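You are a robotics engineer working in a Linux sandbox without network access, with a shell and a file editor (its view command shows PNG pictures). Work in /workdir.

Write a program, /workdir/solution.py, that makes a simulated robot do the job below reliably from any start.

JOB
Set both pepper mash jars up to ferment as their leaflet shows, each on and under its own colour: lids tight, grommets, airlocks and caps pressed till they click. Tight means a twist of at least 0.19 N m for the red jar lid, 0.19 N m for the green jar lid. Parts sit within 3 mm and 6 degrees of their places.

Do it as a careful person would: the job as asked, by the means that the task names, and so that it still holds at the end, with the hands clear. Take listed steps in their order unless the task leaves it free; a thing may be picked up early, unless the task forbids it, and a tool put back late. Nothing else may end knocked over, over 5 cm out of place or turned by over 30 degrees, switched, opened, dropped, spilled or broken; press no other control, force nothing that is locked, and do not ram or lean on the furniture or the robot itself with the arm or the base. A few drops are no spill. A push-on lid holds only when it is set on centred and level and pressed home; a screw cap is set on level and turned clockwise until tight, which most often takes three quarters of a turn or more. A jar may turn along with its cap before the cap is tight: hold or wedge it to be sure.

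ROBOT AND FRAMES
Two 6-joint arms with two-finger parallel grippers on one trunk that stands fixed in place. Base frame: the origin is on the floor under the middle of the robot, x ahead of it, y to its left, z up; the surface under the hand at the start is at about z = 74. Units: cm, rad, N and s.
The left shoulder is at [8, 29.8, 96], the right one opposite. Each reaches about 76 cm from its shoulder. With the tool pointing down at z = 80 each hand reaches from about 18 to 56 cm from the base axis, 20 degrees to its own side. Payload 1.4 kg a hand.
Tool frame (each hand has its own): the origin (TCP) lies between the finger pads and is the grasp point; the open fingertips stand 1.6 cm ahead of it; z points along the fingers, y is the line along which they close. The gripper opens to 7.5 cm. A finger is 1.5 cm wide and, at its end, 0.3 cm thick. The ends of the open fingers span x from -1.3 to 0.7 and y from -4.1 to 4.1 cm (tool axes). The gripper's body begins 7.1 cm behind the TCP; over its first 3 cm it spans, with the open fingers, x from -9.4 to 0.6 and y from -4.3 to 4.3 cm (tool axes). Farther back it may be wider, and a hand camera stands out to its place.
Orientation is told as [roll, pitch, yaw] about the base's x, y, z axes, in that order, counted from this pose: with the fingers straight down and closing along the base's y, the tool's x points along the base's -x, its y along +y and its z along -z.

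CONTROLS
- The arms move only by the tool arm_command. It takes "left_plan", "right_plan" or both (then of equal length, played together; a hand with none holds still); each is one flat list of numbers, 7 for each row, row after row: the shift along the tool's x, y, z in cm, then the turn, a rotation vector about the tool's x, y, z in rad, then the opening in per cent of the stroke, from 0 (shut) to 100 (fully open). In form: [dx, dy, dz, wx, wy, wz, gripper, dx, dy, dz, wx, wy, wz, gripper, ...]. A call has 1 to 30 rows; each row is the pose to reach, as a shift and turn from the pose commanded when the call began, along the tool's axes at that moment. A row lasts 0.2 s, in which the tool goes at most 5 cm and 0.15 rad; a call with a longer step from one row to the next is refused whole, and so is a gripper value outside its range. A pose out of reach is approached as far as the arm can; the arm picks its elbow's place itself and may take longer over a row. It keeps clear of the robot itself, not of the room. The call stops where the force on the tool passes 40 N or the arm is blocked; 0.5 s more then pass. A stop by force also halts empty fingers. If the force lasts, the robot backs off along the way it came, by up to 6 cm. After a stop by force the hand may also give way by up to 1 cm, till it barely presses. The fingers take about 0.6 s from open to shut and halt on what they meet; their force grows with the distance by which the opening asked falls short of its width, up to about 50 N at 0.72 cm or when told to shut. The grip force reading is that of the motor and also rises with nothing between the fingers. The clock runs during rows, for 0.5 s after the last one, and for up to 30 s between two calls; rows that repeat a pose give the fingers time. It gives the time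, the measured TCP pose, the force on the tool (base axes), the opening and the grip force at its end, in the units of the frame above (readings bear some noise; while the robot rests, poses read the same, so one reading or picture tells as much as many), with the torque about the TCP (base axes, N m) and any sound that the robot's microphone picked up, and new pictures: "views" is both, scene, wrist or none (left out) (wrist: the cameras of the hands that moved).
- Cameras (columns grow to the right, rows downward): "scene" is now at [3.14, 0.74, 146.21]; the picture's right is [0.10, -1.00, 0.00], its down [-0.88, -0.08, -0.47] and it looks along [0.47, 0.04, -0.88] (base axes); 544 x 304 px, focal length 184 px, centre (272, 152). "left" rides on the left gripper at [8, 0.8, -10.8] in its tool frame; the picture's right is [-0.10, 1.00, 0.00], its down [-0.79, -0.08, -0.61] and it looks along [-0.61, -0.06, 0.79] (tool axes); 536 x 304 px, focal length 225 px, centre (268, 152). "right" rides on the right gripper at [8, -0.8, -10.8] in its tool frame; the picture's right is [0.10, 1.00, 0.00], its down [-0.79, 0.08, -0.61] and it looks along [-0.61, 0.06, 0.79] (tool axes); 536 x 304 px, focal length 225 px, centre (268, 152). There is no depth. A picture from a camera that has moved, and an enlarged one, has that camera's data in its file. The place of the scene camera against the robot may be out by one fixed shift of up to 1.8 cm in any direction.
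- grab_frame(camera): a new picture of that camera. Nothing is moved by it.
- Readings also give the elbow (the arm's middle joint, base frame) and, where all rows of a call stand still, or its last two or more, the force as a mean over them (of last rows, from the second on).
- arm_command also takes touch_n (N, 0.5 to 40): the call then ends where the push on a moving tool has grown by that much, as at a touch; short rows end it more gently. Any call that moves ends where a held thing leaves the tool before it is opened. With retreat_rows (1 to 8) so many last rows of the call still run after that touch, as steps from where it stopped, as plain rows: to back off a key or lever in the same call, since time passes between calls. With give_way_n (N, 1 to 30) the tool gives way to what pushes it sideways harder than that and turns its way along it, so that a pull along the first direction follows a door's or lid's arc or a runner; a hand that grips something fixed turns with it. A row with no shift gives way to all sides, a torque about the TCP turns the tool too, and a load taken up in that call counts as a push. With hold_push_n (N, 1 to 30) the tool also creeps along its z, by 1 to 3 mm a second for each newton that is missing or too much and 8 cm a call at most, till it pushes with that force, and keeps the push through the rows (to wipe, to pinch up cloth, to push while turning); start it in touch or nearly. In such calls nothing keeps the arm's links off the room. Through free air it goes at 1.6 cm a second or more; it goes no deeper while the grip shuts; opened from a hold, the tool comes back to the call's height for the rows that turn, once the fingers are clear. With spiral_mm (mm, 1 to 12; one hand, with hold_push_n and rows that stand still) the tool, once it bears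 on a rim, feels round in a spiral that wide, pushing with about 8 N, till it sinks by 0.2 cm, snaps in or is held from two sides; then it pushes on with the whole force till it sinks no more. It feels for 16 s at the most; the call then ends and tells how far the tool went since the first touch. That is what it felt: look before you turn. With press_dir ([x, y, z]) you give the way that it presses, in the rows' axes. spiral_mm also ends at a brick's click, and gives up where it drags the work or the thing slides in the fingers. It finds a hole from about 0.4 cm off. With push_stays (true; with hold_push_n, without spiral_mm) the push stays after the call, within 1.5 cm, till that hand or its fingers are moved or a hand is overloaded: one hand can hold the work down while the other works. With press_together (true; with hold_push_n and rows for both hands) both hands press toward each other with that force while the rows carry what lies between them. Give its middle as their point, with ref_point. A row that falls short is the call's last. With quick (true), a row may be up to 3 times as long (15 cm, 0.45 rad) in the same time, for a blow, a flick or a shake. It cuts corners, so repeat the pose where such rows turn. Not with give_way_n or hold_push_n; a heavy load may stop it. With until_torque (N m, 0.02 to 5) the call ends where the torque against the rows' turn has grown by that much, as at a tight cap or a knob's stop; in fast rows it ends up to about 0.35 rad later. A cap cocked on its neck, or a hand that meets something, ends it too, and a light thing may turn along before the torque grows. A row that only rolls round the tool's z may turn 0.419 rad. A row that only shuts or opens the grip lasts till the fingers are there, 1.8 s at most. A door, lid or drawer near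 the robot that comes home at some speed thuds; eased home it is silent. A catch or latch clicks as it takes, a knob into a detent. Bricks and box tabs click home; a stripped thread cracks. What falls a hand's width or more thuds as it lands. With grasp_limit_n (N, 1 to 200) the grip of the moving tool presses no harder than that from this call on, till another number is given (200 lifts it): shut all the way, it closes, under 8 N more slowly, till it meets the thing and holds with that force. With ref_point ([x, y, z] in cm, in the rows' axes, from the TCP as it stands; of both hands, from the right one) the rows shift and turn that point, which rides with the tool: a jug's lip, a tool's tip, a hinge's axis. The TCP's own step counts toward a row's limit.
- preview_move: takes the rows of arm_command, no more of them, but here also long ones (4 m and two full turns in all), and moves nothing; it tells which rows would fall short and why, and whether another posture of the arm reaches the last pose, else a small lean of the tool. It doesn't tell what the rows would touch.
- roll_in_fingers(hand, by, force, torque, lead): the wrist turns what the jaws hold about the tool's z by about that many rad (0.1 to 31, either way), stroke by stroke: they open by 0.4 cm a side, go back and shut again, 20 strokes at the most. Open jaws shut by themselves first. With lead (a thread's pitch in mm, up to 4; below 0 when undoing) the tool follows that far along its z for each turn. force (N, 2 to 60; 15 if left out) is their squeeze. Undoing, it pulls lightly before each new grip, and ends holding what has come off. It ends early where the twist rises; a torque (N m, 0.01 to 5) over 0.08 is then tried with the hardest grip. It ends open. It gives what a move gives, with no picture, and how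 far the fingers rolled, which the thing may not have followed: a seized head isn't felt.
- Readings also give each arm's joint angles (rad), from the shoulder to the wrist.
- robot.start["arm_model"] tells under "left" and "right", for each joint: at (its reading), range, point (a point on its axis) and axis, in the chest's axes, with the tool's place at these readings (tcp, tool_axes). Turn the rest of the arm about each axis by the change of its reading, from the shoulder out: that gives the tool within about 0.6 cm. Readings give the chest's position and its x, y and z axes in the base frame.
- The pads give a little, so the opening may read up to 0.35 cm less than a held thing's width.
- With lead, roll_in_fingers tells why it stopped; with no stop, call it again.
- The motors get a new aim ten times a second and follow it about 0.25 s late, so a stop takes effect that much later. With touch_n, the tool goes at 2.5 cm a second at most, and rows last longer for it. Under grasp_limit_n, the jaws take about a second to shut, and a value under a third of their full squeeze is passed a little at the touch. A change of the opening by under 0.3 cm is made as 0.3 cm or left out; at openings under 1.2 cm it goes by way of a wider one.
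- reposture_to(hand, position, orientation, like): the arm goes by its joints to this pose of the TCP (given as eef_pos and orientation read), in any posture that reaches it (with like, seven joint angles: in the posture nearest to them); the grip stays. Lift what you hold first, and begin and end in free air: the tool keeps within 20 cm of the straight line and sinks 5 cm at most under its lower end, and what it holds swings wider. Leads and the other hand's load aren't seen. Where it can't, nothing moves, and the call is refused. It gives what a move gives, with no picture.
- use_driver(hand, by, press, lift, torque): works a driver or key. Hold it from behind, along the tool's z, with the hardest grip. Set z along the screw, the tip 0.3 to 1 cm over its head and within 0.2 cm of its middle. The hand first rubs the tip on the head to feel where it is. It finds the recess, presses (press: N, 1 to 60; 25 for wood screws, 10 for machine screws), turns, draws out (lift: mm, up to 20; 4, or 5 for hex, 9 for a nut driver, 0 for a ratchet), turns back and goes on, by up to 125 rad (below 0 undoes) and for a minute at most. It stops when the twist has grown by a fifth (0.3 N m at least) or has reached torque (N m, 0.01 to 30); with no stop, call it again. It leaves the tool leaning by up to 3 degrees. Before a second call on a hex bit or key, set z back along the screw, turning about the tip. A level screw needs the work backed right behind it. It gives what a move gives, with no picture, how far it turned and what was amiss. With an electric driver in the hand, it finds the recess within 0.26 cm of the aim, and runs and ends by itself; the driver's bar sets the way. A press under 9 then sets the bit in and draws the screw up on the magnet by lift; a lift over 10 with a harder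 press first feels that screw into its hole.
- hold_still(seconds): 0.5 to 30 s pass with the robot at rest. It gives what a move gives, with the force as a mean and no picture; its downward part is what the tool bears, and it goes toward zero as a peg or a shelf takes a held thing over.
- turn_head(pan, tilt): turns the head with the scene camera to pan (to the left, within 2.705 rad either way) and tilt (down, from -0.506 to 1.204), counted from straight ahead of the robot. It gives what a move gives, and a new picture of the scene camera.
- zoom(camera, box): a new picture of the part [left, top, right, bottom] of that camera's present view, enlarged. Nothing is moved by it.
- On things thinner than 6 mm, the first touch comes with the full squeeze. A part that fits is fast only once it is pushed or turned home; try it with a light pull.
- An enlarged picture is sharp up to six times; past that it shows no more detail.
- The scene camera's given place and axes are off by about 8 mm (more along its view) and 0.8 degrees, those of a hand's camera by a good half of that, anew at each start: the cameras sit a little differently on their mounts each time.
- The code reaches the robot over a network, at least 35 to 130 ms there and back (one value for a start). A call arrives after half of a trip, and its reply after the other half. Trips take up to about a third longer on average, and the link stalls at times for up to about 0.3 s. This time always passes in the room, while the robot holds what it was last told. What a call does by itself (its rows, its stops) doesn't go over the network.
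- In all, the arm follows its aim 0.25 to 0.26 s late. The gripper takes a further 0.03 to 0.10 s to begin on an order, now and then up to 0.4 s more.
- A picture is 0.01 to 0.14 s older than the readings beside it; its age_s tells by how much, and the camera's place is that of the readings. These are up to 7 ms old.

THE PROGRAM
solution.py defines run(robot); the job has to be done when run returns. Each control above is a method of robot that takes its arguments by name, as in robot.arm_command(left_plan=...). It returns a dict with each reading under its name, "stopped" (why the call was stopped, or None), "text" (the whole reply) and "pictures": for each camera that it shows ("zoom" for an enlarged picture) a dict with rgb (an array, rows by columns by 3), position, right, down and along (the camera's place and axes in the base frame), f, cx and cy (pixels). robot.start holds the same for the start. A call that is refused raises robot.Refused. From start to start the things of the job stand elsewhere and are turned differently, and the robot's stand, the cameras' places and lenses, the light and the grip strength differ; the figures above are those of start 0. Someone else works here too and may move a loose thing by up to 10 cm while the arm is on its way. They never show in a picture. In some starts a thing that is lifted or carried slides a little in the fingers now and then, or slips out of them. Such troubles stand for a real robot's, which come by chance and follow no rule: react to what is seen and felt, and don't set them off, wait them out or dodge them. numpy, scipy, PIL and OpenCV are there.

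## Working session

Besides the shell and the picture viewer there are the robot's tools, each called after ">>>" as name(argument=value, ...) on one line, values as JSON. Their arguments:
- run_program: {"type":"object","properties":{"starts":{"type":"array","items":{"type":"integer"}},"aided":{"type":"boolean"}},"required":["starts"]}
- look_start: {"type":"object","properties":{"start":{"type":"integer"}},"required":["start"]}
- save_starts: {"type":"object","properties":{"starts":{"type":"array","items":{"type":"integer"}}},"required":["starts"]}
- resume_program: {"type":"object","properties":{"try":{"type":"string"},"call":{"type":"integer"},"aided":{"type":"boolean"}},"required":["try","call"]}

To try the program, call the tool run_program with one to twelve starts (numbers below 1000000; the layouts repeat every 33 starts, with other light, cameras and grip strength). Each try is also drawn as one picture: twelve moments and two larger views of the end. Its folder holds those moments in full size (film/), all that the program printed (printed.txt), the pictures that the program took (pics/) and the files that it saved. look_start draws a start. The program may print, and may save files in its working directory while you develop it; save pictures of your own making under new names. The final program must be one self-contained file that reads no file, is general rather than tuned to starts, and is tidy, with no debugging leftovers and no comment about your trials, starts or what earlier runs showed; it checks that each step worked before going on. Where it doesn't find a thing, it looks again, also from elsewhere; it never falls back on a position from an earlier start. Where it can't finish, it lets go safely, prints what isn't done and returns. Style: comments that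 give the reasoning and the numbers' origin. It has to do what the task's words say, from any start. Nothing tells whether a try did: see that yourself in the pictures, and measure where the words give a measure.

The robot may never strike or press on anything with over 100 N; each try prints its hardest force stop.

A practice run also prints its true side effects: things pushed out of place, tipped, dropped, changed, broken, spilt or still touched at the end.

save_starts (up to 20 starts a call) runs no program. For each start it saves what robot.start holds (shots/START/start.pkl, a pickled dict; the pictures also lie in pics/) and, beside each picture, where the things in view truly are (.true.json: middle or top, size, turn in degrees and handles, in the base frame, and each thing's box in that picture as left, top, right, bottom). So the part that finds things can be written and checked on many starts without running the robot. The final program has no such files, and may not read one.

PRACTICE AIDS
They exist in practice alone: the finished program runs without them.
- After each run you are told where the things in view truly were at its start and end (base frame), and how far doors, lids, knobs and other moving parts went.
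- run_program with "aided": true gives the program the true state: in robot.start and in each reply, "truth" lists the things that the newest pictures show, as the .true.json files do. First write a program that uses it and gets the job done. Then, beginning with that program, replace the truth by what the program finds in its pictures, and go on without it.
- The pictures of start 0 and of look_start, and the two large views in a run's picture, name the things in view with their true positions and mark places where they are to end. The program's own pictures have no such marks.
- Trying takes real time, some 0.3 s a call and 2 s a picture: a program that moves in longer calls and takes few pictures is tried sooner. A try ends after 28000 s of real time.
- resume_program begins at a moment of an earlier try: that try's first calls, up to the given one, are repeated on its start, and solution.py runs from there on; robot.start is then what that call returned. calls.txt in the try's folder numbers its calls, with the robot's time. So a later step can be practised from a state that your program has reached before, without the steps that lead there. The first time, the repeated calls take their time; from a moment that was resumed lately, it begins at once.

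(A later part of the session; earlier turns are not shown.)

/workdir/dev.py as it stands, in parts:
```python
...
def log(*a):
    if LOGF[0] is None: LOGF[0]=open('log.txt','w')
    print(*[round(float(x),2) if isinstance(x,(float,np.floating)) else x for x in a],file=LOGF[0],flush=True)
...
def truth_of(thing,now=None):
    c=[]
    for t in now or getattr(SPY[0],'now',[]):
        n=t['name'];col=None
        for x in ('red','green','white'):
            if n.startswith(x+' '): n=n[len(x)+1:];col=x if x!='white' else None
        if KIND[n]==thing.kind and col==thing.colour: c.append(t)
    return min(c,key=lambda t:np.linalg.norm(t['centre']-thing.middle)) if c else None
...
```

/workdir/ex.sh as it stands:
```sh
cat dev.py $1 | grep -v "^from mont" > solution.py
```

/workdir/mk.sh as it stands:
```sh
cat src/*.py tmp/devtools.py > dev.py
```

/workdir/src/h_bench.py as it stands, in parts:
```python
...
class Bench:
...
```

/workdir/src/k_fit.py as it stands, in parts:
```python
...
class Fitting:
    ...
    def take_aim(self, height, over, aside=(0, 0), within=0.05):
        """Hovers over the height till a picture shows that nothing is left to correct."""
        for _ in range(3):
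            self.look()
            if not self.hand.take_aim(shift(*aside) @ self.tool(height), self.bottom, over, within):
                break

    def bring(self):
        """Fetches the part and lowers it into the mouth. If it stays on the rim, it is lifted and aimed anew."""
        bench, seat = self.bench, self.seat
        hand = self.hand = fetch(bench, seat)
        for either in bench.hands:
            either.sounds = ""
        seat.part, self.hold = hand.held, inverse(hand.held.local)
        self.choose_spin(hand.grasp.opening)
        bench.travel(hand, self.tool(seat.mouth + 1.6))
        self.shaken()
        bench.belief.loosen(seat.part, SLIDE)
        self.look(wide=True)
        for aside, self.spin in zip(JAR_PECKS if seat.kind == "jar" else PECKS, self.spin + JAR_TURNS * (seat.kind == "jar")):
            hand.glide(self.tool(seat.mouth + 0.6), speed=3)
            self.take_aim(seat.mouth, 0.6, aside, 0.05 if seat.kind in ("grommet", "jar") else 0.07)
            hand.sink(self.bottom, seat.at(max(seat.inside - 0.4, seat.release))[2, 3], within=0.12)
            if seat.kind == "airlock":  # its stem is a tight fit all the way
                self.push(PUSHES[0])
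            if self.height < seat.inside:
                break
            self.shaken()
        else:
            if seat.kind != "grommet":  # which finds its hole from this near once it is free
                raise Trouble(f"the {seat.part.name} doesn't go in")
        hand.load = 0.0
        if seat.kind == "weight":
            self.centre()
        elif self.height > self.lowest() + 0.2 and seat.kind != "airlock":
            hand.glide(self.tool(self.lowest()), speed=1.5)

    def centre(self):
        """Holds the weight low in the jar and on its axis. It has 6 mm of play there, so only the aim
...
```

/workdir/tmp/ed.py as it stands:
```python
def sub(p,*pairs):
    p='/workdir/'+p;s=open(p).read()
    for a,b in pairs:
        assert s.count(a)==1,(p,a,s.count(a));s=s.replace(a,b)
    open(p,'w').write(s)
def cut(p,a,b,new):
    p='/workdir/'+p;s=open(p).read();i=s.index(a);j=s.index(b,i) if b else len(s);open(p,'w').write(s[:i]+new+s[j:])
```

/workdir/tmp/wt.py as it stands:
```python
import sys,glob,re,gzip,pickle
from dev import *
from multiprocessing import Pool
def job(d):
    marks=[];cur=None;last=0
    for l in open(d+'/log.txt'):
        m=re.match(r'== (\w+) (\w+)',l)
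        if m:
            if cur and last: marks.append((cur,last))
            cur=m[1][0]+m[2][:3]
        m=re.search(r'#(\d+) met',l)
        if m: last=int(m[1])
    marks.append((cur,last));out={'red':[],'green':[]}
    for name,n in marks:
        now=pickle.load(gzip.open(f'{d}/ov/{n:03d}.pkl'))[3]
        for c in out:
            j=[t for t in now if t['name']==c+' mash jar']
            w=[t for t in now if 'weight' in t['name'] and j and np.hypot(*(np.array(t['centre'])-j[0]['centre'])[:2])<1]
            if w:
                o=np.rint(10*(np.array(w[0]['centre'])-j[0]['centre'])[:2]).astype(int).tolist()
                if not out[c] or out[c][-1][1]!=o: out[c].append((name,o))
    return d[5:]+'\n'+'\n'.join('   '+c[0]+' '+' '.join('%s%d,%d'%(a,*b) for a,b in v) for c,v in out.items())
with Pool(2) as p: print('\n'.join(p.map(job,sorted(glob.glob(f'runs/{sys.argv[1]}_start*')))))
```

>>> run_program(starts=[69,36,42,74,75,76,39,45], aided=true)

```text
start 69: the program ran to its end; ended at 888 s after 1072 calls; force stops 0; side effects: none; picture: runs/031_start69/film.png
truly, at the start (base frame, cm): jar stand middle [63.1, 9.8, 75.6], turned -94.0 degrees; red mash jar middle [80.0, 40.8, 78.6], turned 142.0 degrees; glass weight middle [53.0, 42.5, 75.1], turned 119.0 degrees; white airlock bell middle [50.3, 35.9, 75.5], turned -79.0 degrees; green mash jar middle [41.8, 19.1, 78.6], turned 18.0 degrees; glass weight middle [49.6, 6.3, 75.1], turned 158.0 degrees; white airlock bell middle [67.1, -11.3, 75.5], turned -35.0 degrees; red jar lid middle [50.8, 21.1, 74.9], turned 148.0 degrees; red grommet middle [43.5, 35.4, 74.8], turned 100.0 degrees; red airlock middle [67.7, 27.2, 75.7], turned 112.0 degrees; red airlock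 cap middle [56.0, 32.1, 74.8], turned 83.0 degrees; green jar lid middle [51.3, -8.9, 74.9], turned -177.0 degrees; green grommet middle [53.3, 13.9, 74.8], turned 130.0 degrees; green airlock middle [44.7, -18.2, 75.7], turned 35.0 degrees; green airlock cap middle [44.1, -10.6, 74.8], turned -65.0 degrees; airlock rack middle [64.0, -18.5, 75.2], turned -90.0 degrees
truly, at the end (base frame, cm): jar stand middle [63.0, 9.8, 75.6], turned -94.0 degrees; red mash jar middle [64.0, 15.6, 79.8], turned 173.0 degrees; glass weight middle [63.3, 4.0, 82.1], turned 82.0 degrees; white airlock bell middle [50.3, 35.9, 75.5], turned -79.0 degrees; green mash jar middle [63.2, 4.0, 79.8], turned -6.0 degrees; glass weight middle [64.2, 15.5, 82.1], turned 170.0 degrees; white airlock bell middle [67.1, -11.3, 75.5], turned -35.0 degrees; red jar lid middle [64.0, 15.6, 83.9], turned -2.0 degrees; red grommet middle [43.5, 35.4, 74.8], turned 100.0 degrees; red airlock middle [67.7, 27.2, 75.7], turned 112.0 degrees; red airlock cap middle [56.0, 32.1, 74.8], turned 83.0 degrees; green jar lid middle [63.3, 4.0, 83.9], turned 33.0 degrees; green grommet middle [53.3, 13.9, 74.8], turned 130.0 degrees; green airlock middle [44.7, -18.2, 75.7], turned 35.0 degrees; green airlock cap middle [44.1, -10.6, 74.8], turned -65.0 degrees

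start 36: the program ran to its end; ended at 683 s after 872 calls; force stops 0; side effects: none; picture: runs/031_start36/film.png
truly, at the start (base frame, cm): jar stand middle [63.1, 9.8, 75.6], turned -94.0 degrees; red mash jar middle [80.0, 40.8, 78.6], turned 142.0 degrees; glass weight middle [53.0, 42.5, 75.1], turned 119.0 degrees; white airlock bell middle [50.3, 35.9, 75.5], turned -79.0 degrees; green mash jar middle [41.8, 19.1, 78.6], turned 18.0 degrees; glass weight middle [49.6, 6.3, 75.1], turned 158.0 degrees; white airlock bell middle [67.1, -11.3, 75.5], turned -35.0 degrees; red jar lid middle [50.8, 21.1, 74.9], turned 148.0 degrees; red grommet middle [43.5, 35.4, 74.8], turned 100.0 degrees; red airlock middle [67.7, 27.2, 75.7], turned 112.0 degrees; red airlock cap middle [56.0, 32.1, 74.8], turned 83.0 degrees; green jar lid middle [51.3, -8.9, 74.9], turned -177.0 degrees; green grommet middle [53.3, 13.9, 74.8], turned 130.0 degrees; green airlock middle [44.7, -18.2, 75.7], turned 35.0 degrees; green airlock cap middle [44.1, -10.6, 74.8], turned -65.0 degrees; airlock rack middle [64.0, 38.5, 75.2], turned -90.0 degrees
truly, at the end (base frame, cm): jar stand middle [63.1, 9.8, 75.6], turned -94.0 degrees; red mash jar middle [64.2, 15.6, 79.8], turned 173.0 degrees; glass weight middle [63.3, 3.9, 82.1], turned 75.0 degrees; white airlock bell middle [50.3, 35.9, 75.5], turned -79.0 degrees; green mash jar middle [63.3, 4.0, 79.8], turned -7.0 degrees; glass weight middle [64.2, 15.7, 82.1], turned 168.0 degrees; white airlock bell middle [67.1, -11.3, 75.5], turned -35.0 degrees; red jar lid middle [64.2, 15.6, 83.9], turned -1.0 degrees; red grommet middle [43.5, 35.4, 74.8], turned 100.0 degrees; red airlock middle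 [67.7, 27.2, 75.7], turned 112.0 degrees; red airlock cap middle [56.0, 32.1, 74.8], turned 83.0 degrees; green jar lid middle [63.3, 4.0, 83.9], turned 25.0 degrees; green grommet middle [53.3, 13.9, 74.8], turned 130.0 degrees; green airlock middle [44.7, -18.2, 75.7], turned 35.0 degrees; green airlock cap middle [44.1, -10.6, 74.8], turned -65.0 degrees

start 42: the program ran to its end; ended at 675 s after 843 calls; force stops 0; side effects: none; picture: runs/031_start42/film.png
truly, at the start (base frame, cm): jar stand middle [58.0, -1.9, 75.6], turned -97.0 degrees; red mash jar middle [62.7, 23.2, 78.6], turned 2.0 degrees; glass weight middle [41.3, -5.9, 75.1], turned 159.0 degrees; white airlock bell middle [36.3, 15.4, 75.5], turned -54.0 degrees; green mash jar middle [51.5, -24.5, 78.6], turned -94.0 degrees; glass weight middle [34.0, -6.4, 75.1], turned 172.0 degrees; white airlock bell middle [41.8, 3.1, 75.5], turned -79.0 degrees; red jar lid middle [45.2, 28.0, 74.9], turned 99.0 degrees; red grommet middle [36.3, 35.8, 74.8], turned -99.0 degrees; red airlock middle [78.7, 30.1, 75.7], turned -125.0 degrees; red airlock cap middle [37.1, 23.2, 74.8], turned 61.0 degrees; green jar lid middle [42.3, -20.3, 74.9], turned -71.0 degrees; green grommet middle [39.0, 10.8, 74.8], turned 85.0 degrees; green airlock middle [71.1, -22.8, 75.7], turned -6.0 degrees; green airlock cap middle [45.6, 8.4, 74.8], turned -174.0 degrees; airlock rack middle [59.0, 33.5, 75.2], turned -90.0 degrees
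truly, at the end (base frame, cm): jar stand middle [58.0, -1.9, 75.6], turned -97.0 degrees; red mash jar middle [59.2, 3.8, 79.8], turned -9.0 degrees; glass weight middle [59.2, 3.8, 82.1], turned -174.0 degrees; white airlock bell middle [36.3, 15.4, 75.5], turned -54.0 degrees; green mash jar middle [57.9, -7.8, 79.8], turned -9.0 degrees; glass weight middle [57.8, -7.8, 82.1], turned 136.0 degrees; white airlock bell middle [41.8, 3.1, 75.5], turned -79.0 degrees; red jar lid middle [59.2, 3.8, 83.9], turned -61.0 degrees; red grommet middle [36.3, 35.8, 74.8], turned -99.0 degrees; red airlock middle [78.7, 30.1, 75.7], turned -125.0 degrees; red airlock cap middle [37.1, 23.2, 74.8], turned 61.0 degrees; green jar lid middle [57.9, -7.8, 83.9], turned 121.0 degrees; green grommet middle [39.0, 10.8, 74.8], turned 85.0 degrees; green airlock middle [71.1, -22.8, 75.7], turned -6.0 degrees; green airlock cap middle [45.6, 8.4, 74.8], turned -174.0 degrees

start 74: the program ran to its end; ended at 569 s after 733 calls; force stops 0; side effects: none; picture: runs/031_start74/film.png
truly, at the start (base frame, cm): jar stand middle [50.1, 7.0, 75.6], turned -49.0 degrees; red mash jar middle [49.9, 25.0, 78.6], turned 153.0 degrees; glass weight middle [31.8, 20.1, 75.1], turned -95.0 degrees; white airlock bell middle [40.7, 38.7, 75.5], turned 18.0 degrees; green mash jar middle [53.4, -14.9, 78.6], turned 34.0 degrees; glass weight middle [31.3, 3.0, 75.1], turned -101.0 degrees; white airlock bell middle [44.6, -19.2, 75.5], turned 152.0 degrees; red jar lid middle [39.4, 26.5, 74.9], turned 23.0 degrees; red grommet middle [69.9, 31.0, 74.8], turned 67.0 degrees; red airlock middle [58.6, 29.7, 75.7], turned -97.0 degrees; red airlock cap middle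 [35.1, 35.2, 74.8], turned -92.0 degrees; green jar lid middle [38.7, -10.9, 74.9], turned 79.0 degrees; green grommet middle [28.7, -5.0, 74.8], turned 117.0 degrees; green airlock middle [62.9, -28.4, 75.7], turned 109.0 degrees; green airlock cap middle [38.8, -22.1, 74.8], turned -178.0 degrees; airlock rack middle [53.9, 33.5, 75.2], turned -91.0 degrees
truly, at the end (base frame, cm): jar stand middle [50.1, 7.0, 75.6], turned -49.0 degrees; red mash jar middle [46.8, 11.8, 79.8], turned 128.0 degrees; glass weight middle [46.7, 11.8, 82.1], turned -70.0 degrees; white airlock bell middle [40.7, 38.7, 75.5], turned 18.0 degrees; green mash jar middle [54.4, 3.0, 79.8], turned 38.0 degrees; glass weight middle [54.2, 3.2, 82.1], turned -70.0 degrees; white airlock bell middle [44.6, -19.2, 75.5], turned 152.0 degrees; red jar lid middle [46.8, 11.8, 83.9], turned -104.0 degrees; red grommet middle [69.9, 31.0, 74.8], turned 67.0 degrees; red airlock middle [58.6, 29.7, 75.7], turned -97.0 degrees; red airlock cap middle [35.1, 35.2, 74.8], turned -92.0 degrees; green jar lid middle [54.4, 3.0, 83.9], turned -30.0 degrees; green grommet middle [28.7, -5.0, 74.8], turned 117.0 degrees; green airlock middle [62.9, -28.4, 75.7], turned 109.0 degrees; green airlock cap middle [38.8, -22.1, 74.8], turned -178.0 degrees

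start 75: the program ran to its end; ended at 602 s after 770 calls; force stops 0; side effects: none; picture: runs/031_start75/film.png
truly, at the start (base frame, cm): jar stand middle [58.0, -1.9, 75.6], turned -97.0 degrees; red mash jar middle [62.7, 23.2, 78.6], turned 2.0 degrees; glass weight middle [41.3, -5.9, 75.1], turned 159.0 degrees; white airlock bell middle [36.3, 15.4, 75.5], turned -54.0 degrees; green mash jar middle [51.5, -24.5, 78.6], turned -94.0 degrees; glass weight middle [34.0, -6.4, 75.1], turned 172.0 degrees; white airlock bell middle [41.8, 3.1, 75.5], turned -79.0 degrees; red jar lid middle [45.2, 28.0, 74.9], turned 99.0 degrees; red grommet middle [36.3, 35.8, 74.8], turned -99.0 degrees; red airlock middle [78.7, 30.1, 75.7], turned -125.0 degrees; red airlock cap middle [37.1, 23.2, 74.8], turned 61.0 degrees; green jar lid middle [42.3, -20.3, 74.9], turned -71.0 degrees; green grommet middle [39.0, 10.8, 74.8], turned 85.0 degrees; green airlock middle [71.1, -22.8, 75.7], turned -6.0 degrees; green airlock cap middle [45.6, 8.4, 74.8], turned -174.0 degrees; airlock rack middle [63.0, -23.3, 75.2], turned -80.0 degrees
truly, at the end (base frame, cm): jar stand middle [58.0, -1.9, 75.6], turned -97.0 degrees; red mash jar middle [59.3, 3.8, 79.8], turned -10.0 degrees; glass weight middle [59.4, 3.9, 82.1], turned 177.0 degrees; white airlock bell middle [36.3, 15.4, 75.5], turned -54.0 degrees; green mash jar middle [57.9, -7.7, 79.8], turned -10.0 degrees; glass weight middle [57.8, -7.7, 82.1], turned 137.0 degrees; white airlock bell middle [41.8, 3.1, 75.5], turned -79.0 degrees; red jar lid middle [59.3, 3.8, 83.9], turned -64.0 degrees; red grommet middle [36.3, 35.8, 74.8], turned -99.0 degrees; red airlock middle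 [78.7, 30.1, 75.7], turned -125.0 degrees; red airlock cap middle [37.1, 23.2, 74.8], turned 61.0 degrees; green jar lid middle [57.9, -7.7, 83.9], turned 172.0 degrees; green grommet middle [39.0, 10.8, 74.8], turned 85.0 degrees; green airlock middle [71.1, -22.8, 75.7], turned -6.0 degrees; green airlock cap middle [45.6, 8.4, 74.8], turned -174.0 degrees

start 76: the program ran to its end; ended at 638 s after 818 calls; force stops 0; side effects: none; picture: runs/031_start76/film.png
truly, at the start (base frame, cm): jar stand middle [60.4, 5.2, 75.6], turned 88.0 degrees; red mash jar middle [37.9, 27.6, 78.6], turned -156.0 degrees; glass weight middle [35.3, 10.7, 75.1], turned -79.0 degrees; white airlock bell middle [47.8, -0.5, 75.5], turned 57.0 degrees; green mash jar middle [73.8, -24.2, 78.6], turned 72.0 degrees; glass weight middle [50.8, -13.4, 75.1], turned -79.0 degrees; white airlock bell middle [43.4, -6.0, 75.5], turned 37.0 degrees; red jar lid middle [36.0, -5.7, 74.9], turned 78.0 degrees; red grommet middle [61.9, -13.5, 74.8], turned -100.0 degrees; red airlock middle [70.7, 30.7, 75.7], turned 82.0 degrees; red airlock cap middle [48.4, 34.7, 74.8], turned 101.0 degrees; green jar lid middle [43.3, 6.4, 74.9], turned 101.0 degrees; green grommet middle [51.0, 4.5, 74.8], turned 174.0 degrees; green airlock middle [48.8, -22.0, 75.7], turned -159.0 degrees; green airlock cap middle [40.5, -21.8, 74.8], turned 150.0 degrees; airlock rack middle [59.0, 33.5, 75.2], turned -90.0 degrees
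truly, at the end (base frame, cm): jar stand middle [60.4, 5.1, 75.6], turned 88.0 degrees; red mash jar middle [59.6, -0.6, 79.8], turned 175.0 degrees; glass weight middle [59.9, 11.0, 82.1], turned -61.0 degrees; white airlock bell middle [47.8, -0.5, 75.5], turned 57.0 degrees; green mash jar middle [60.0, 11.0, 79.8], turned 85.0 degrees; glass weight middle [59.5, -0.7, 82.1], turned -67.0 degrees; white airlock bell middle [43.4, -6.0, 75.5], turned 37.0 degrees; red jar lid middle [59.6, -0.6, 83.9], turned -59.0 degrees; red grommet middle [61.9, -13.5, 74.8], turned -100.0 degrees; red airlock middle [70.7, 30.7, 75.7], turned 82.0 degrees; red airlock cap middle [48.4, 34.7, 74.8], turned 101.0 degrees; green jar lid middle [60.0, 11.0, 83.9], turned -29.0 degrees; green grommet middle [51.0, 4.5, 74.8], turned 174.0 degrees; green airlock middle [48.8, -22.0, 75.7], turned -159.0 degrees; green airlock cap middle [40.5, -21.8, 74.8], turned 150.0 degrees

start 39: the program ran to its end; ended at 612 s after 742 calls; force stops 0; side effects: none; picture: runs/031_start39/film.png
truly, at the start (base frame, cm): jar stand middle [46.5, 4.0, 75.6], turned -91.0 degrees; red mash jar middle [62.2, 33.5, 78.6], turned -138.0 degrees; glass weight middle [30.6, 20.4, 75.1], turned -32.0 degrees; white airlock bell middle [41.4, 30.9, 75.5], turned -93.0 degrees; green mash jar middle [68.7, -22.1, 78.6], turned -65.0 degrees; glass weight middle [29.1, 1.7, 75.1], turned 81.0 degrees; white airlock bell middle [32.7, -25.6, 75.5], turned 127.0 degrees; red jar lid middle [39.6, 25.2, 74.9], turned -4.0 degrees; red grommet middle [32.9, 26.1, 74.8], turned 180.0 degrees; red airlock middle [48.4, 24.3, 75.7], turned -115.0 degrees; red airlock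 cap middle [33.9, 8.1, 74.8], turned 71.0 degrees; green jar lid middle [41.5, -12.7, 74.9], turned -163.0 degrees; green grommet middle [30.2, -4.9, 74.8], turned 69.0 degrees; green airlock middle [52.8, -29.8, 75.7], turned -45.0 degrees; green airlock cap middle [29.6, -15.4, 74.8], turned 20.0 degrees; airlock rack middle [49.0, 33.5, 75.2], turned -90.0 degrees
truly, at the end (base frame, cm): jar stand middle [46.5, 4.0, 75.6], turned -91.0 degrees; red mash jar middle [47.2, 9.8, 79.8], turned 176.0 degrees; glass weight middle [47.1, 9.8, 82.1], turned 18.0 degrees; white airlock bell middle [41.4, 30.9, 75.5], turned -93.0 degrees; green mash jar middle [47.0, -1.8, 79.8], turned -93.0 degrees; glass weight middle [46.9, -1.8, 82.1], turned 107.0 degrees; white airlock bell middle [32.7, -25.6, 75.5], turned 127.0 degrees; red jar lid middle [47.2, 9.8, 83.9], turned 159.0 degrees; red grommet middle [32.9, 26.1, 74.8], turned 180.0 degrees; red airlock middle [48.4, 24.3, 75.7], turned -115.0 degrees; red airlock cap middle [33.9, 8.1, 74.8], turned 71.0 degrees; green jar lid middle [47.0, -1.8, 83.9], turned 104.0 degrees; green grommet middle [30.2, -4.9, 74.8], turned 69.0 degrees; green airlock middle [52.8, -29.8, 75.7], turned -45.0 degrees; green airlock cap middle [29.6, -15.4, 74.8], turned 20.0 degrees; airlock rack middle [49.0, 33.5, 75.2], turned -90.0 degrees

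start 45: the program ran to its end; ended at 596 s after 782 calls; force stops 0; side effects: none; picture: runs/031_start45/film.png
truly, at the start (base frame, cm): jar stand middle [51.5, 14.9, 75.6], turned -88.0 degrees; red mash jar middle [33.4, 33.4, 78.6], turned 81.0 degrees; glass weight middle [51.5, 31.3, 75.1], turned 7.0 degrees; white airlock bell middle [38.1, 9.0, 75.5], turned -174.0 degrees; green mash jar middle [59.4, -7.7, 78.6], turned -96.0 degrees; glass weight middle [30.3, -22.7, 75.1], turned -179.0 degrees; white airlock bell middle [48.4, -11.9, 75.5], turned -20.0 degrees; red jar lid middle [32.3, 8.1, 74.9], turned -82.0 degrees; red grommet middle [33.0, 20.8, 74.8], turned 27.0 degrees; red airlock middle [60.2, 43.0, 75.7], turned 97.0 degrees; red airlock cap middle [32.2, 41.1, 74.8], turned -165.0 degrees; green jar lid middle [37.3, -0.9, 74.9], turned 39.0 degrees; green grommet middle [36.5, -11.3, 74.8], turned 67.0 degrees; green airlock middle [46.5, -4.7, 75.7], turned -49.0 degrees; green airlock cap middle [45.7, -19.8, 74.8], turned -19.0 degrees; airlock rack middle [54.0, 38.5, 75.2], turned -90.0 degrees
truly, at the end (base frame, cm): jar stand middle [51.5, 14.9, 75.6], turned -89.0 degrees; red mash jar middle [51.9, 20.7, 79.8], turned 89.0 degrees; glass weight middle [51.8, 20.8, 82.1], turned -18.0 degrees; white airlock bell middle [38.1, 9.0, 75.5], turned -174.0 degrees; green mash jar middle [52.2, 9.1, 79.8], turned -91.0 degrees; glass weight middle [52.1, 9.2, 82.1], turned -112.0 degrees; white airlock bell middle [48.4, -11.9, 75.5], turned -20.0 degrees; red jar lid middle [51.9, 20.7, 83.9], turned 166.0 degrees; red grommet middle [33.0, 20.8, 74.8], turned 27.0 degrees; red airlock middle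 [60.2, 43.0, 75.7], turned 97.0 degrees; red airlock cap middle [32.2, 41.1, 74.8], turned -165.0 degrees; green jar lid middle [52.2, 9.1, 83.9], turned -63.0 degrees; green grommet middle [36.5, -11.3, 74.8], turned 67.0 degrees; green airlock middle [46.5, -4.7, 75.7], turned -49.0 degrees; green airlock cap middle [45.7, -19.8, 74.8], turned -19.0 degrees
red jar: the red jar is not where it should be
```

```bash
cd /workdir && grep -H -E "^REL|NO MASH|TROUBLE" runs/031_start*/log.txt | cut -c10-160; ./py tmp/wt.py 031; grep -H "  pick" runs/031_start{69,36}/log.txt | grep -v picked | cut -c10-140; grep -E "^   W|==" runs/031_start74/log.txt | sed -n '/green lid/,$p' | cut -c1-190 | head -24
```

```text
start36/log.txt:REL low 6.10 est 6.01 lean 39 y [0.3 1. ] [0, 1, 5.8, 2] [0, 1, 5.8, 0] [0, 1, 5.8, 0]
start36/log.txt:REL low 6.43 est 6.06 lean 44 y [0.4 0.9] [-1, 0, 5.9, 1] [-1, 0, 5.8, 0] [-1, 0, 5.8, 0]
start39/log.txt:REL low 6.10 est 5.94 lean 25 y [0.4 0.9] [0, 0, 5.8, 0] [0, 0, 5.8, 0] [0, 0, 5.8, 0]
start39/log.txt:REL low 6.10 est 6.17 lean 20 y [0.6 0.8] [-1, 0, 6.1, 0] [0, 0, 5.8, 0] [0, 0, 5.8, 0]
start42/log.txt:REL low 6.23 est 5.96 lean 39 y [0.4 0.9] [0, 1, 5.8, 1] [0, 1, 5.8, 0] [0, 1, 5.8, 0]
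start42/log.txt:REL low 6.29 est 6.23 lean 34 y [-0.4  0.9] [0, 1, 6.1, 0] [-1, 0, 5.8, 0] [-1, 0, 5.8, 0]
start45/log.txt:    NO MASH #18 [34.36 34.14 78.58] [34.3, 25.8, 78.6]
start45/log.txt:    NO MASH #19 [34.36 34.14 78.58] [34.3, 25.8, 78.6]
start45/log.txt:TROUBLE the red jar is not where it should be #19 call 34 ['bring', 'fetch', 'pick_up', 'pick_up', 'see', 'see']
start45/log.txt:REL low 6.10 est 5.99 lean 18 y [0.2 1. ] [-1, 1, 5.8, 0] [-1, 1, 5.8, 0] [-1, 1, 5.8, 0]
start45/log.txt:REL low 6.40 est 6.26 lean 39 y [0.4 0.9] [-1, -1, 6.1, 1] [-1, 0, 5.8, 0] [-1, 0, 5.8, 0]
start69/log.txt:REL low 6.17 est 6.02 lean 39 y [0.3 1. ] [1, 0, 5.8, 1] [1, 0, 5.8, 0] [1, 0, 5.8, 0]
start69/log.txt:REL low 6.23 est 6.01 lean 44 y [0.4 0.9] [0, 0, 5.8, 1] [0, 1, 5.8, 0] [0, 1, 5.8, 0]
start74/log.txt:REL low 6.10 est 5.90 lean 21 y [0.4 0.9] [0, 0, 5.8, 0] [0, 0, 5.8, 0] [0, 0, 5.8, 0]
start74/log.txt:REL low 6.10 est 5.85 lean 31 y [0.4 0.9] [-1, -1, 5.8, 1] [-1, -1, 5.8, 0] [-1, -1, 5.8, 0]
start75/log.txt:REL low 6.10 est 6.07 lean 40 y [0.4 0.9] [1, 0, 5.9, 1] [1, 1, 5.8, 0] [1, 1, 5.8, 0]
start75/log.txt:REL low 6.27 est 6.21 lean 34 y [-0.4  0.9] [0, 0, 6.1, 0] [0, 0, 5.8, 0] [0, 0, 5.8, 0]
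start76/log.txt:REL low 6.10 est 5.91 lean 38 y [-0.5  0.9] [0, 0, 5.8, 0] [0, 1, 5.8, 0] [0, 1, 5.8, 0]
start76/log.txt:REL low 6.10 est 5.99 lean 29 y [0.3 0.9] [0, 0, 5.8, 0] [0, 0, 5.8, 0] [0, 0, 5.8, 0]
031_start36
   r rwei0,1
   g gwei-1,0 glid0,-1
031_start39
   r rwei0,0 rlid-1,0
   g gwei0,0 rlid1,0 glid-1,0
031_start42
   r rwei0,1 rlid0,0
   g gwei-1,0 rlid0,0 glid-1,0
031_start45
   r rwei-1,1
   g gwei-1,0 glid-1,1
031_start69
   r rwei1,0 rlid2,-1
   g gwei0,1 glid1,0
031_start74
   r rwei0,0 rlid-1,0
   g gwei-1,-1 rlid-1,0 glid-2,2
031_start75
   r rwei1,1
   g gwei0,0 glid-1,0
031_start76
   r rwei0,1 rlid-1,-1
   g gwei0,0 glid-1,0
start69/log.txt:  pick red jar [81.58 42.79 78.57] left [ 0.21 78.    2.    0.96] #17
start69/log.txt:  pick red jar [41.04 -2.16 78.57] left [ 0.97 40.    0.    0.96] #22
start69/log.txt:  pick green jar [42.53 19.8  78.58] left [ 0.95 45.    0.    0.94] #51
start69/log.txt:  pick weight [50.66  7.07 75.1 ] left [ 0.74 40.    0.    0.67] #74
start69/log.txt:  pick weight [53.55 43.84 75.07] left [ 0.61 45.    0.    0.52] #86
start69/log.txt:  pick red lid [51.42 22.13 74.86] left [ 0.95 40.    0.    0.95] #97
start69/log.txt:  pick green lid [52.46 -8.09 74.86] left [ 0.92 45.    0.    0.92] #114
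start36/log.txt:  pick red jar [81.37 42.58 78.57] left [ 0.25 78.    2.    0.96] #16
start36/log.txt:  pick red jar [46.46 -1.2  78.57] left [ 0.97 40.    0.    0.96] #21
start36/log.txt:  pick green jar [42.51 19.85 78.58] left [ 0.95 45.    0.    0.94] #30
start36/log.txt:  pick weight [50.65  7.07 75.09] left [ 0.74 40.    0.    0.67] #39
start36/log.txt:  pick weight [53.3  43.65 75.07] left [ 0.61 45.    0.    0.52] #48
start36/log.txt:  pick red lid [51.22 22.13 74.86] left [ 0.95 40.    0.    0.95] #60
start36/log.txt:  pick green lid [52.39 -8.09 74.86] left [ 0.92 45.    0.    0.92] #76
== green lid t379 call 457
   W 472 ['bring', 'travel', 'follow'] [54.3, 3.0, 79.8] 41.0 0 [54.2, 3.0, 82.1] -67.0 [50.1, 7.0] -49.0 F [ 4. -4.  1.]
   W 487 ['bring', 'sink', 'jog'] [54.3, 3.1, 79.8] 41.0 0 [54.2, 3.0, 82.1] -67.0 [50.1, 7.0] -49.0 F [-2.  1.  1.]
   W 495 ['fit_part', 'screw', 'follow'] [54.2, 3.1, 79.8] 41.0 0 [54.0, 3.2, 82.2] -67.0 [50.1, 7.0] -49.0 F [ 3. -3.  5.]
   W 497 ['fit_part', 'screw', 'follow'] [54.3, 3.1, 79.8] 41.0 0 [54.1, 3.2, 82.1] -67.0 [50.1, 7.0] -49.0 F [ 4. -4.  8.]
   W 507 ['fit_part', 'screw', 'follow'] [54.3, 3.1, 79.8] 40.0 0 [54.1, 3.2, 82.1] -67.0 [50.1, 7.0] -49.0 F [-7.  3.  8.]
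   W 513 ['fit_part', 'screw', 'follow'] [54.3, 3.1, 79.8] 40.0 0 [54.1, 3.2, 82.1] -68.0 [50.1, 7.0] -49.0 F [-6.  3.  9.]
   W 521 ['rel3', 'release', 'follow'] [54.3, 3.1, 79.8] 40.0 0 [54.1, 3.2, 82.2] -68.0 [50.1, 7.0] -49.0 F [ 6. -3.  2.]
   W 523 ['release', 'let_go', 'grip'] [54.3, 3.1, 79.8] 40.0 0 [54.1, 3.2, 82.1] -68.0 [50.1, 7.0] -49.0 F [-3.  1.  1.]
   W 529 ['close_on', 'close_on', 'grip'] [54.3, 3.1, 79.8] 40.0 0 [54.1, 3.2, 82.2] -67.0 [50.1, 7.0] -49.0 F [-5.  4.  1.]
   W 533 ['fit_part', 'screw', 'follow'] [54.3, 3.1, 79.8] 40.0 0 [54.1, 3.2, 82.1] -67.0 [50.1, 7.0] -49.0 F [ 7. -6.  8.]
   W 535 ['fit_part', 'screw', 'follow'] [54.3, 3.1, 79.8] 40.0 0 [54.1, 3.2, 82.1] -68.0 [50.1, 7.0] -49.0 F [ 2. -3.  8.]
   W 555 ['fit_part', 'screw', 'follow'] [54.3, 3.1, 79.8] 39.0 0 [54.1, 3.2, 82.1] -68.0 [50.1, 7.0] -49.0 F [-6.  2.  8.]
   W 565 ['close_on', 'close_on', 'grip'] [54.4, 3.2, 79.8] 41.0 0 [54.2, 3.3, 82.2] -67.0 [50.1, 7.0] -49.0 F [-6.  5.  1.]
   W 567 ['close_on', 'close_on', 'grip'] [54.4, 3.2, 79.8] 41.0 0 [54.2, 3.3, 82.1] -67.0 [50.1, 7.0] -49.0 F [ 2. -1.  1.]
   W 569 ['fit_part', 'screw', 'follow'] [54.4, 3.2, 79.8] 40.0 0 [54.2, 3.3, 82.1] -67.0 [50.1, 7.0] -49.0 F [ 0. -0.  5.]
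   W 573 ['fit_part', 'screw', 'follow'] [54.4, 3.1, 79.8] 40.0 0 [54.2, 3.3, 82.1] -67.0 [50.1, 7.0] -49.0 F [ 3. -3.  8.]
   W 575 ['fit_part', 'screw', 'follow'] [54.4, 3.1, 79.8] 40.0 0 [54.2, 3.3, 82.1] -68.0 [50.1, 7.0] -49.0 F [ 4. -3.  8.]
   W 581 ['fit_part', 'screw', 'follow'] [54.4, 3.1, 79.8] 40.0 0 [54.2, 3.3, 82.2] -68.0 [50.1, 7.0] -49.0 F [ 1. -1. 10.]
   W 583 ['fit_part', 'screw', 'follow'] [54.4, 3.1, 79.8] 40.0 0 [54.2, 3.3, 82.1] -68.0 [50.1, 7.0] -49.0 F [-4.  2.  8.]
   W 607 ['fit_part', 'screw', 'follow'] [54.4, 3.1, 79.8] 40.0 0 [54.2, 3.2, 82.1] -68.0 [50.1, 7.0] -49.0 F [ 4. -4.  8.]
   W 615 ['fit_part', 'screw', 'follow'] [54.4, 3.1, 79.8] 39.0 0 [54.2, 3.2, 82.1] -68.0 [50.1, 7.0] -49.0 F [ 2. -1. 11.]
   W 625 ['fit_part', 'screw', 'follow'] [54.4, 3.1, 79.8] 39.0 0 [54.2, 3.2, 82.1] -69.0 [50.1, 7.0] -49.0 F [-9.  4.  9.]
   W 629 ['rel3', 'release', 'follow'] [54.4, 3.1, 79.8] 39.0 0 [54.2, 3.2, 82.2] -69.0 [50.1, 7.0] -49.0 F [ 5. -2.  2.]
```

```bash
cd /workdir && sed -n '/== green lid/,$p' runs/031_start74/log.txt | grep -v "^   w.*take_aim" | head -18 | cut -c1-170; sed -n '/== red lid/,$p' runs/031_start69/log.txt | grep -E "^   W|sunk|look" | head -12 | cut -c1-170; grep -h -A1 -E "sunk.*z 8\.[4-9]" runs/031_start*/log.txt | grep sunk | cut -c1-90
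```

```text
== green lid t379 call 457
  pick green lid [ 38.22 -11.26  74.86] left [ 0.98 30.    0.    0.98] #70
    picked gap 5.49 hold err [-0.14  0.15 -0.18  0.2   0.31  0.07] t396
  at seat left lean 30 gap 5.49 stroke 90 r 55
   W 472 ['bring', 'travel', 'follow'] [54.3, 3.0, 79.8] 41.0 0 [54.2, 3.0, 82.1] -67.0 [50.1, 7.0] -49.0 F [ 4. -4.  1.]
  look t402 est [0.01 0.15] z 10.41 tilt 0.7 | true [0.  0.2] z 10.40 tilt 1/0 yaw 144 41 #75 met 0.94 0.64
   w 477 ['bring', 'glide', 'follow'] [54.3, 3.0, 79.8] 41.0 0 [54.2, 3.0, 82.1] -67.0 [50.1, 7.0] -49.0 F [10. -8.  0.]
  look t405 est [-0.05  0.28] z 9.57 tilt 0.5 | true [-0.1  0.3] z 9.60 tilt 0/0 yaw 144 41 #76 met 0.92 0.60
  look t408 est [0.04 0.02] z 9.50 tilt 0.9 | true [0.  0.1] z 9.50 tilt 1/0 yaw 144 41 #77 met 0.90 0.59
   W 487 ['bring', 'sink', 'jog'] [54.3, 3.1, 79.8] 41.0 0 [54.2, 3.0, 82.1] -67.0 [50.1, 7.0] -49.0 F [-2.  1.  1.]
   w 489 ['bring', 'sink', 'jog'] [54.3, 3.1, 79.8] 41.0 0 [54.2, 3.0, 82.1] -67.0 [50.1, 7.0] -49.0 F [-1. -0.  0.]
   w 491 ['bring', 'sink', 'jog'] [54.3, 3.1, 79.8] 41.0 0 [54.2, 3.0, 82.1] -67.0 [50.1, 7.0] -49.0 F [-1.  1.  1.]
   w 493 ['bring', 'sink', 'jog'] [54.3, 3.1, 79.8] 41.0 0 [54.2, 3.0, 82.1] -67.0 [50.1, 7.0] -49.0 F [-4.  2. -1.]
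  sunk(aim 0, 8) True t414 est [-0.04  0.07] z 8.71 tilt 0.7  
   W 495 ['fit_part', 'screw', 'follow'] [54.2, 3.1, 79.8] 41.0 0 [54.0, 3.2, 82.2] -67.0 [50.1, 7.0] -49.0 F [ 3. -3.  5.]
   W 497 ['fit_part', 'screw', 'follow'] [54.3, 3.1, 79.8] 41.0 0 [54.1, 3.2, 82.1] -67.0 [50.1, 7.0] -49.0 F [ 4. -4.  8.]
   w 499 ['fit_part', 'screw', 'follow'] [54.3, 3.1, 79.8] 41.0 0 [54.1, 3.2, 82.1] -67.0 [50.1, 7.0] -49.0 F [ 6. -4.  8.]
   w 501 ['fit_part', 'screw', 'follow'] [54.3, 3.1, 79.8] 41.0 0 [54.1, 3.2, 82.1] -67.0 [50.1, 7.0] -49.0 F [ 4. -3.  8.]
   W 445 ['bring', 'travel', 'follow'] [63.9, 15.6, 79.8] 177.0 0 [64.0, 15.6, 82.1] 174.0 [63.0, 9.9] -93.0 F [-13.   3.  -2.]
  look t439 est [ 0.01 -0.14] z 10.47 tilt 0.8 | true [ 0.2 -0.1] z 10.20 tilt 1/0 yaw -179 177 #102 met 0.91 0.48
  look t442 est [-0.1   0.03] z 9.22 tilt 0.8 | true [0.1 0.1] z 9.00 tilt 1/0 yaw -179 177 #103 met 0.88 0.44
  look t448 est [ 0.04 -0.05] z 9.33 tilt 0.5 | true [0.2 0. ] z 9.10 tilt 1/0 yaw -179 177 #104 met 0.88 0.59
  look t450 est [ 0.02 -0.02] z 9.44 tilt 0.5 | true [0.2 0.1] z 9.30 tilt 1/0 yaw -179 177 #105 met 0.88 0.49
   W 470 ['bring', 'sink', 'jog'] [63.9, 15.6, 79.8] 177.0 1 [64.0, 15.6, 82.2] 174.0 [63.0, 9.9] -93.0 F [ 4. -1.  1.]
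  sunk(aim 0, 4) True t454 est [-0.17  0.06] z 8.58 tilt 0.4  
   W 472 ['fit_part', 'screw', 'follow'] [63.9, 15.6, 79.8] 177.0 0 [64.0, 15.6, 82.1] 174.0 [63.0, 9.9] -93.0 F [ 4. -1.  6.]
   W 474 ['fit_part', 'screw', 'follow'] [63.9, 15.6, 79.8] 177.0 0 [64.0, 15.6, 82.1] 173.0 [63.0, 9.9] -93.0 F [ 6. -2. 10.]
   W 476 ['fit_part', 'screw', 'follow'] [63.9, 15.6, 79.8] 177.0 0 [64.0, 15.6, 82.1] 173.0 [63.0, 9.9] -94.0 F [ 3. -2.  9.]
   W 484 ['fit_part', 'screw', 'follow'] [63.9, 15.6, 79.8] 177.0 0 [64.0, 15.6, 82.2] 173.0 [63.0, 9.9] -94.0 F [-8.  2.  8.]
   W 486 ['fit_part', 'screw', 'follow'] [63.9, 15.6, 79.8] 177.0 0 [64.1, 15.6, 82.2] 173.0 [63.0, 9.9] -94.0 F [-9.  0.  9.]
  sunk(aim 0, 4) True t276 est [-0.14  0.06] z 8.49 tilt 0.5  
  sunk(aim 0, 2) True t486 est [-0.09  0.03] z 8.58 tilt 0.3  
  sunk(aim 0, 4) True t271 est [-0.08  0.06] z 8.63 tilt 1.2  
  sunk(aim 0, 8) True t460 est [-0.15  0.11] z 8.57 tilt 0.6  
  sunk(aim 0, 2) True t293 est [-0.04  0.03] z 8.66 tilt 0.2  
  sunk(aim 0, 2) True t481 est [-0.05  0.07] z 8.58 tilt 0.6  
  sunk(aim 0, 10) True t296 est [-0.16  0.05] z 8.69 tilt 0.1  
  sunk(aim 0, 4) True t468 est [-0.1   0.03] z 8.65 tilt 0.6  
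  sunk(aim 0, 4) True t454 est [-0.17  0.06] z 8.58 tilt 0.4  
  sunk(aim 0, 2) True t252 est [-0.04  0.03] z 8.60 tilt 0.5  
  sunk(aim 0, 8) True t414 est [-0.04  0.07] z 8.71 tilt 0.7  
  sunk(aim 2, 4) True t278 est [0.   0.02] z 8.53 tilt 0.3  
  sunk(aim 0, 6) True t465 est [-0.   -0.05] z 8.49 tilt 0.3  
  sunk(aim 0, 2) True t248 est [-0.16  0.01] z 8.60 tilt 0.4  
  sunk(aim 0, 4) True t459 est [-0.16  0.04] z 8.65 tilt 0.2  
```

```bash
cd /workdir && cat > tmp/x.py <<'E'
from ed import *
sub('src/k_fit.py',
('''        for aside, self.spin in zip(''','''        # The shoulder lowers it on an arc. A lid has play, but jolts the jar if it meets the thread off centre.
        narrowest = seat.inside if seat.kind == "lid" else seat.mouth
        for aside, self.spin in zip('''),
('''self.take_aim(seat.mouth, 0.6, aside,''','''self.take_aim(narrowest, seat.mouth + 0.6 - narrowest, aside,'''))
E
./py tmp/x.py; sh mk.sh; cat >> tmp/e9.py <<'E'
def shows(s,hand,jar):
    r=_sm(s,hand,jar)
    if not r: log('    NO MASH #%d'%NV[0],jar.middle,truth_of(jar) and truth_of(jar)['centre'])
    return r
_sm=Bench.shows_mash;Bench.shows_mash=shows
E
sh ex.sh tmp/e9.py; ./py mock.py 2 2>&1 | tail -1; rm -rf old/src_ctx10; cp -r src old/src_ctx10; df -h /workdir | tail -1
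```

```text
sim 361 s, 249 pictures, real 56 s
/dev/vda        252G   25G   57G  30% /
```

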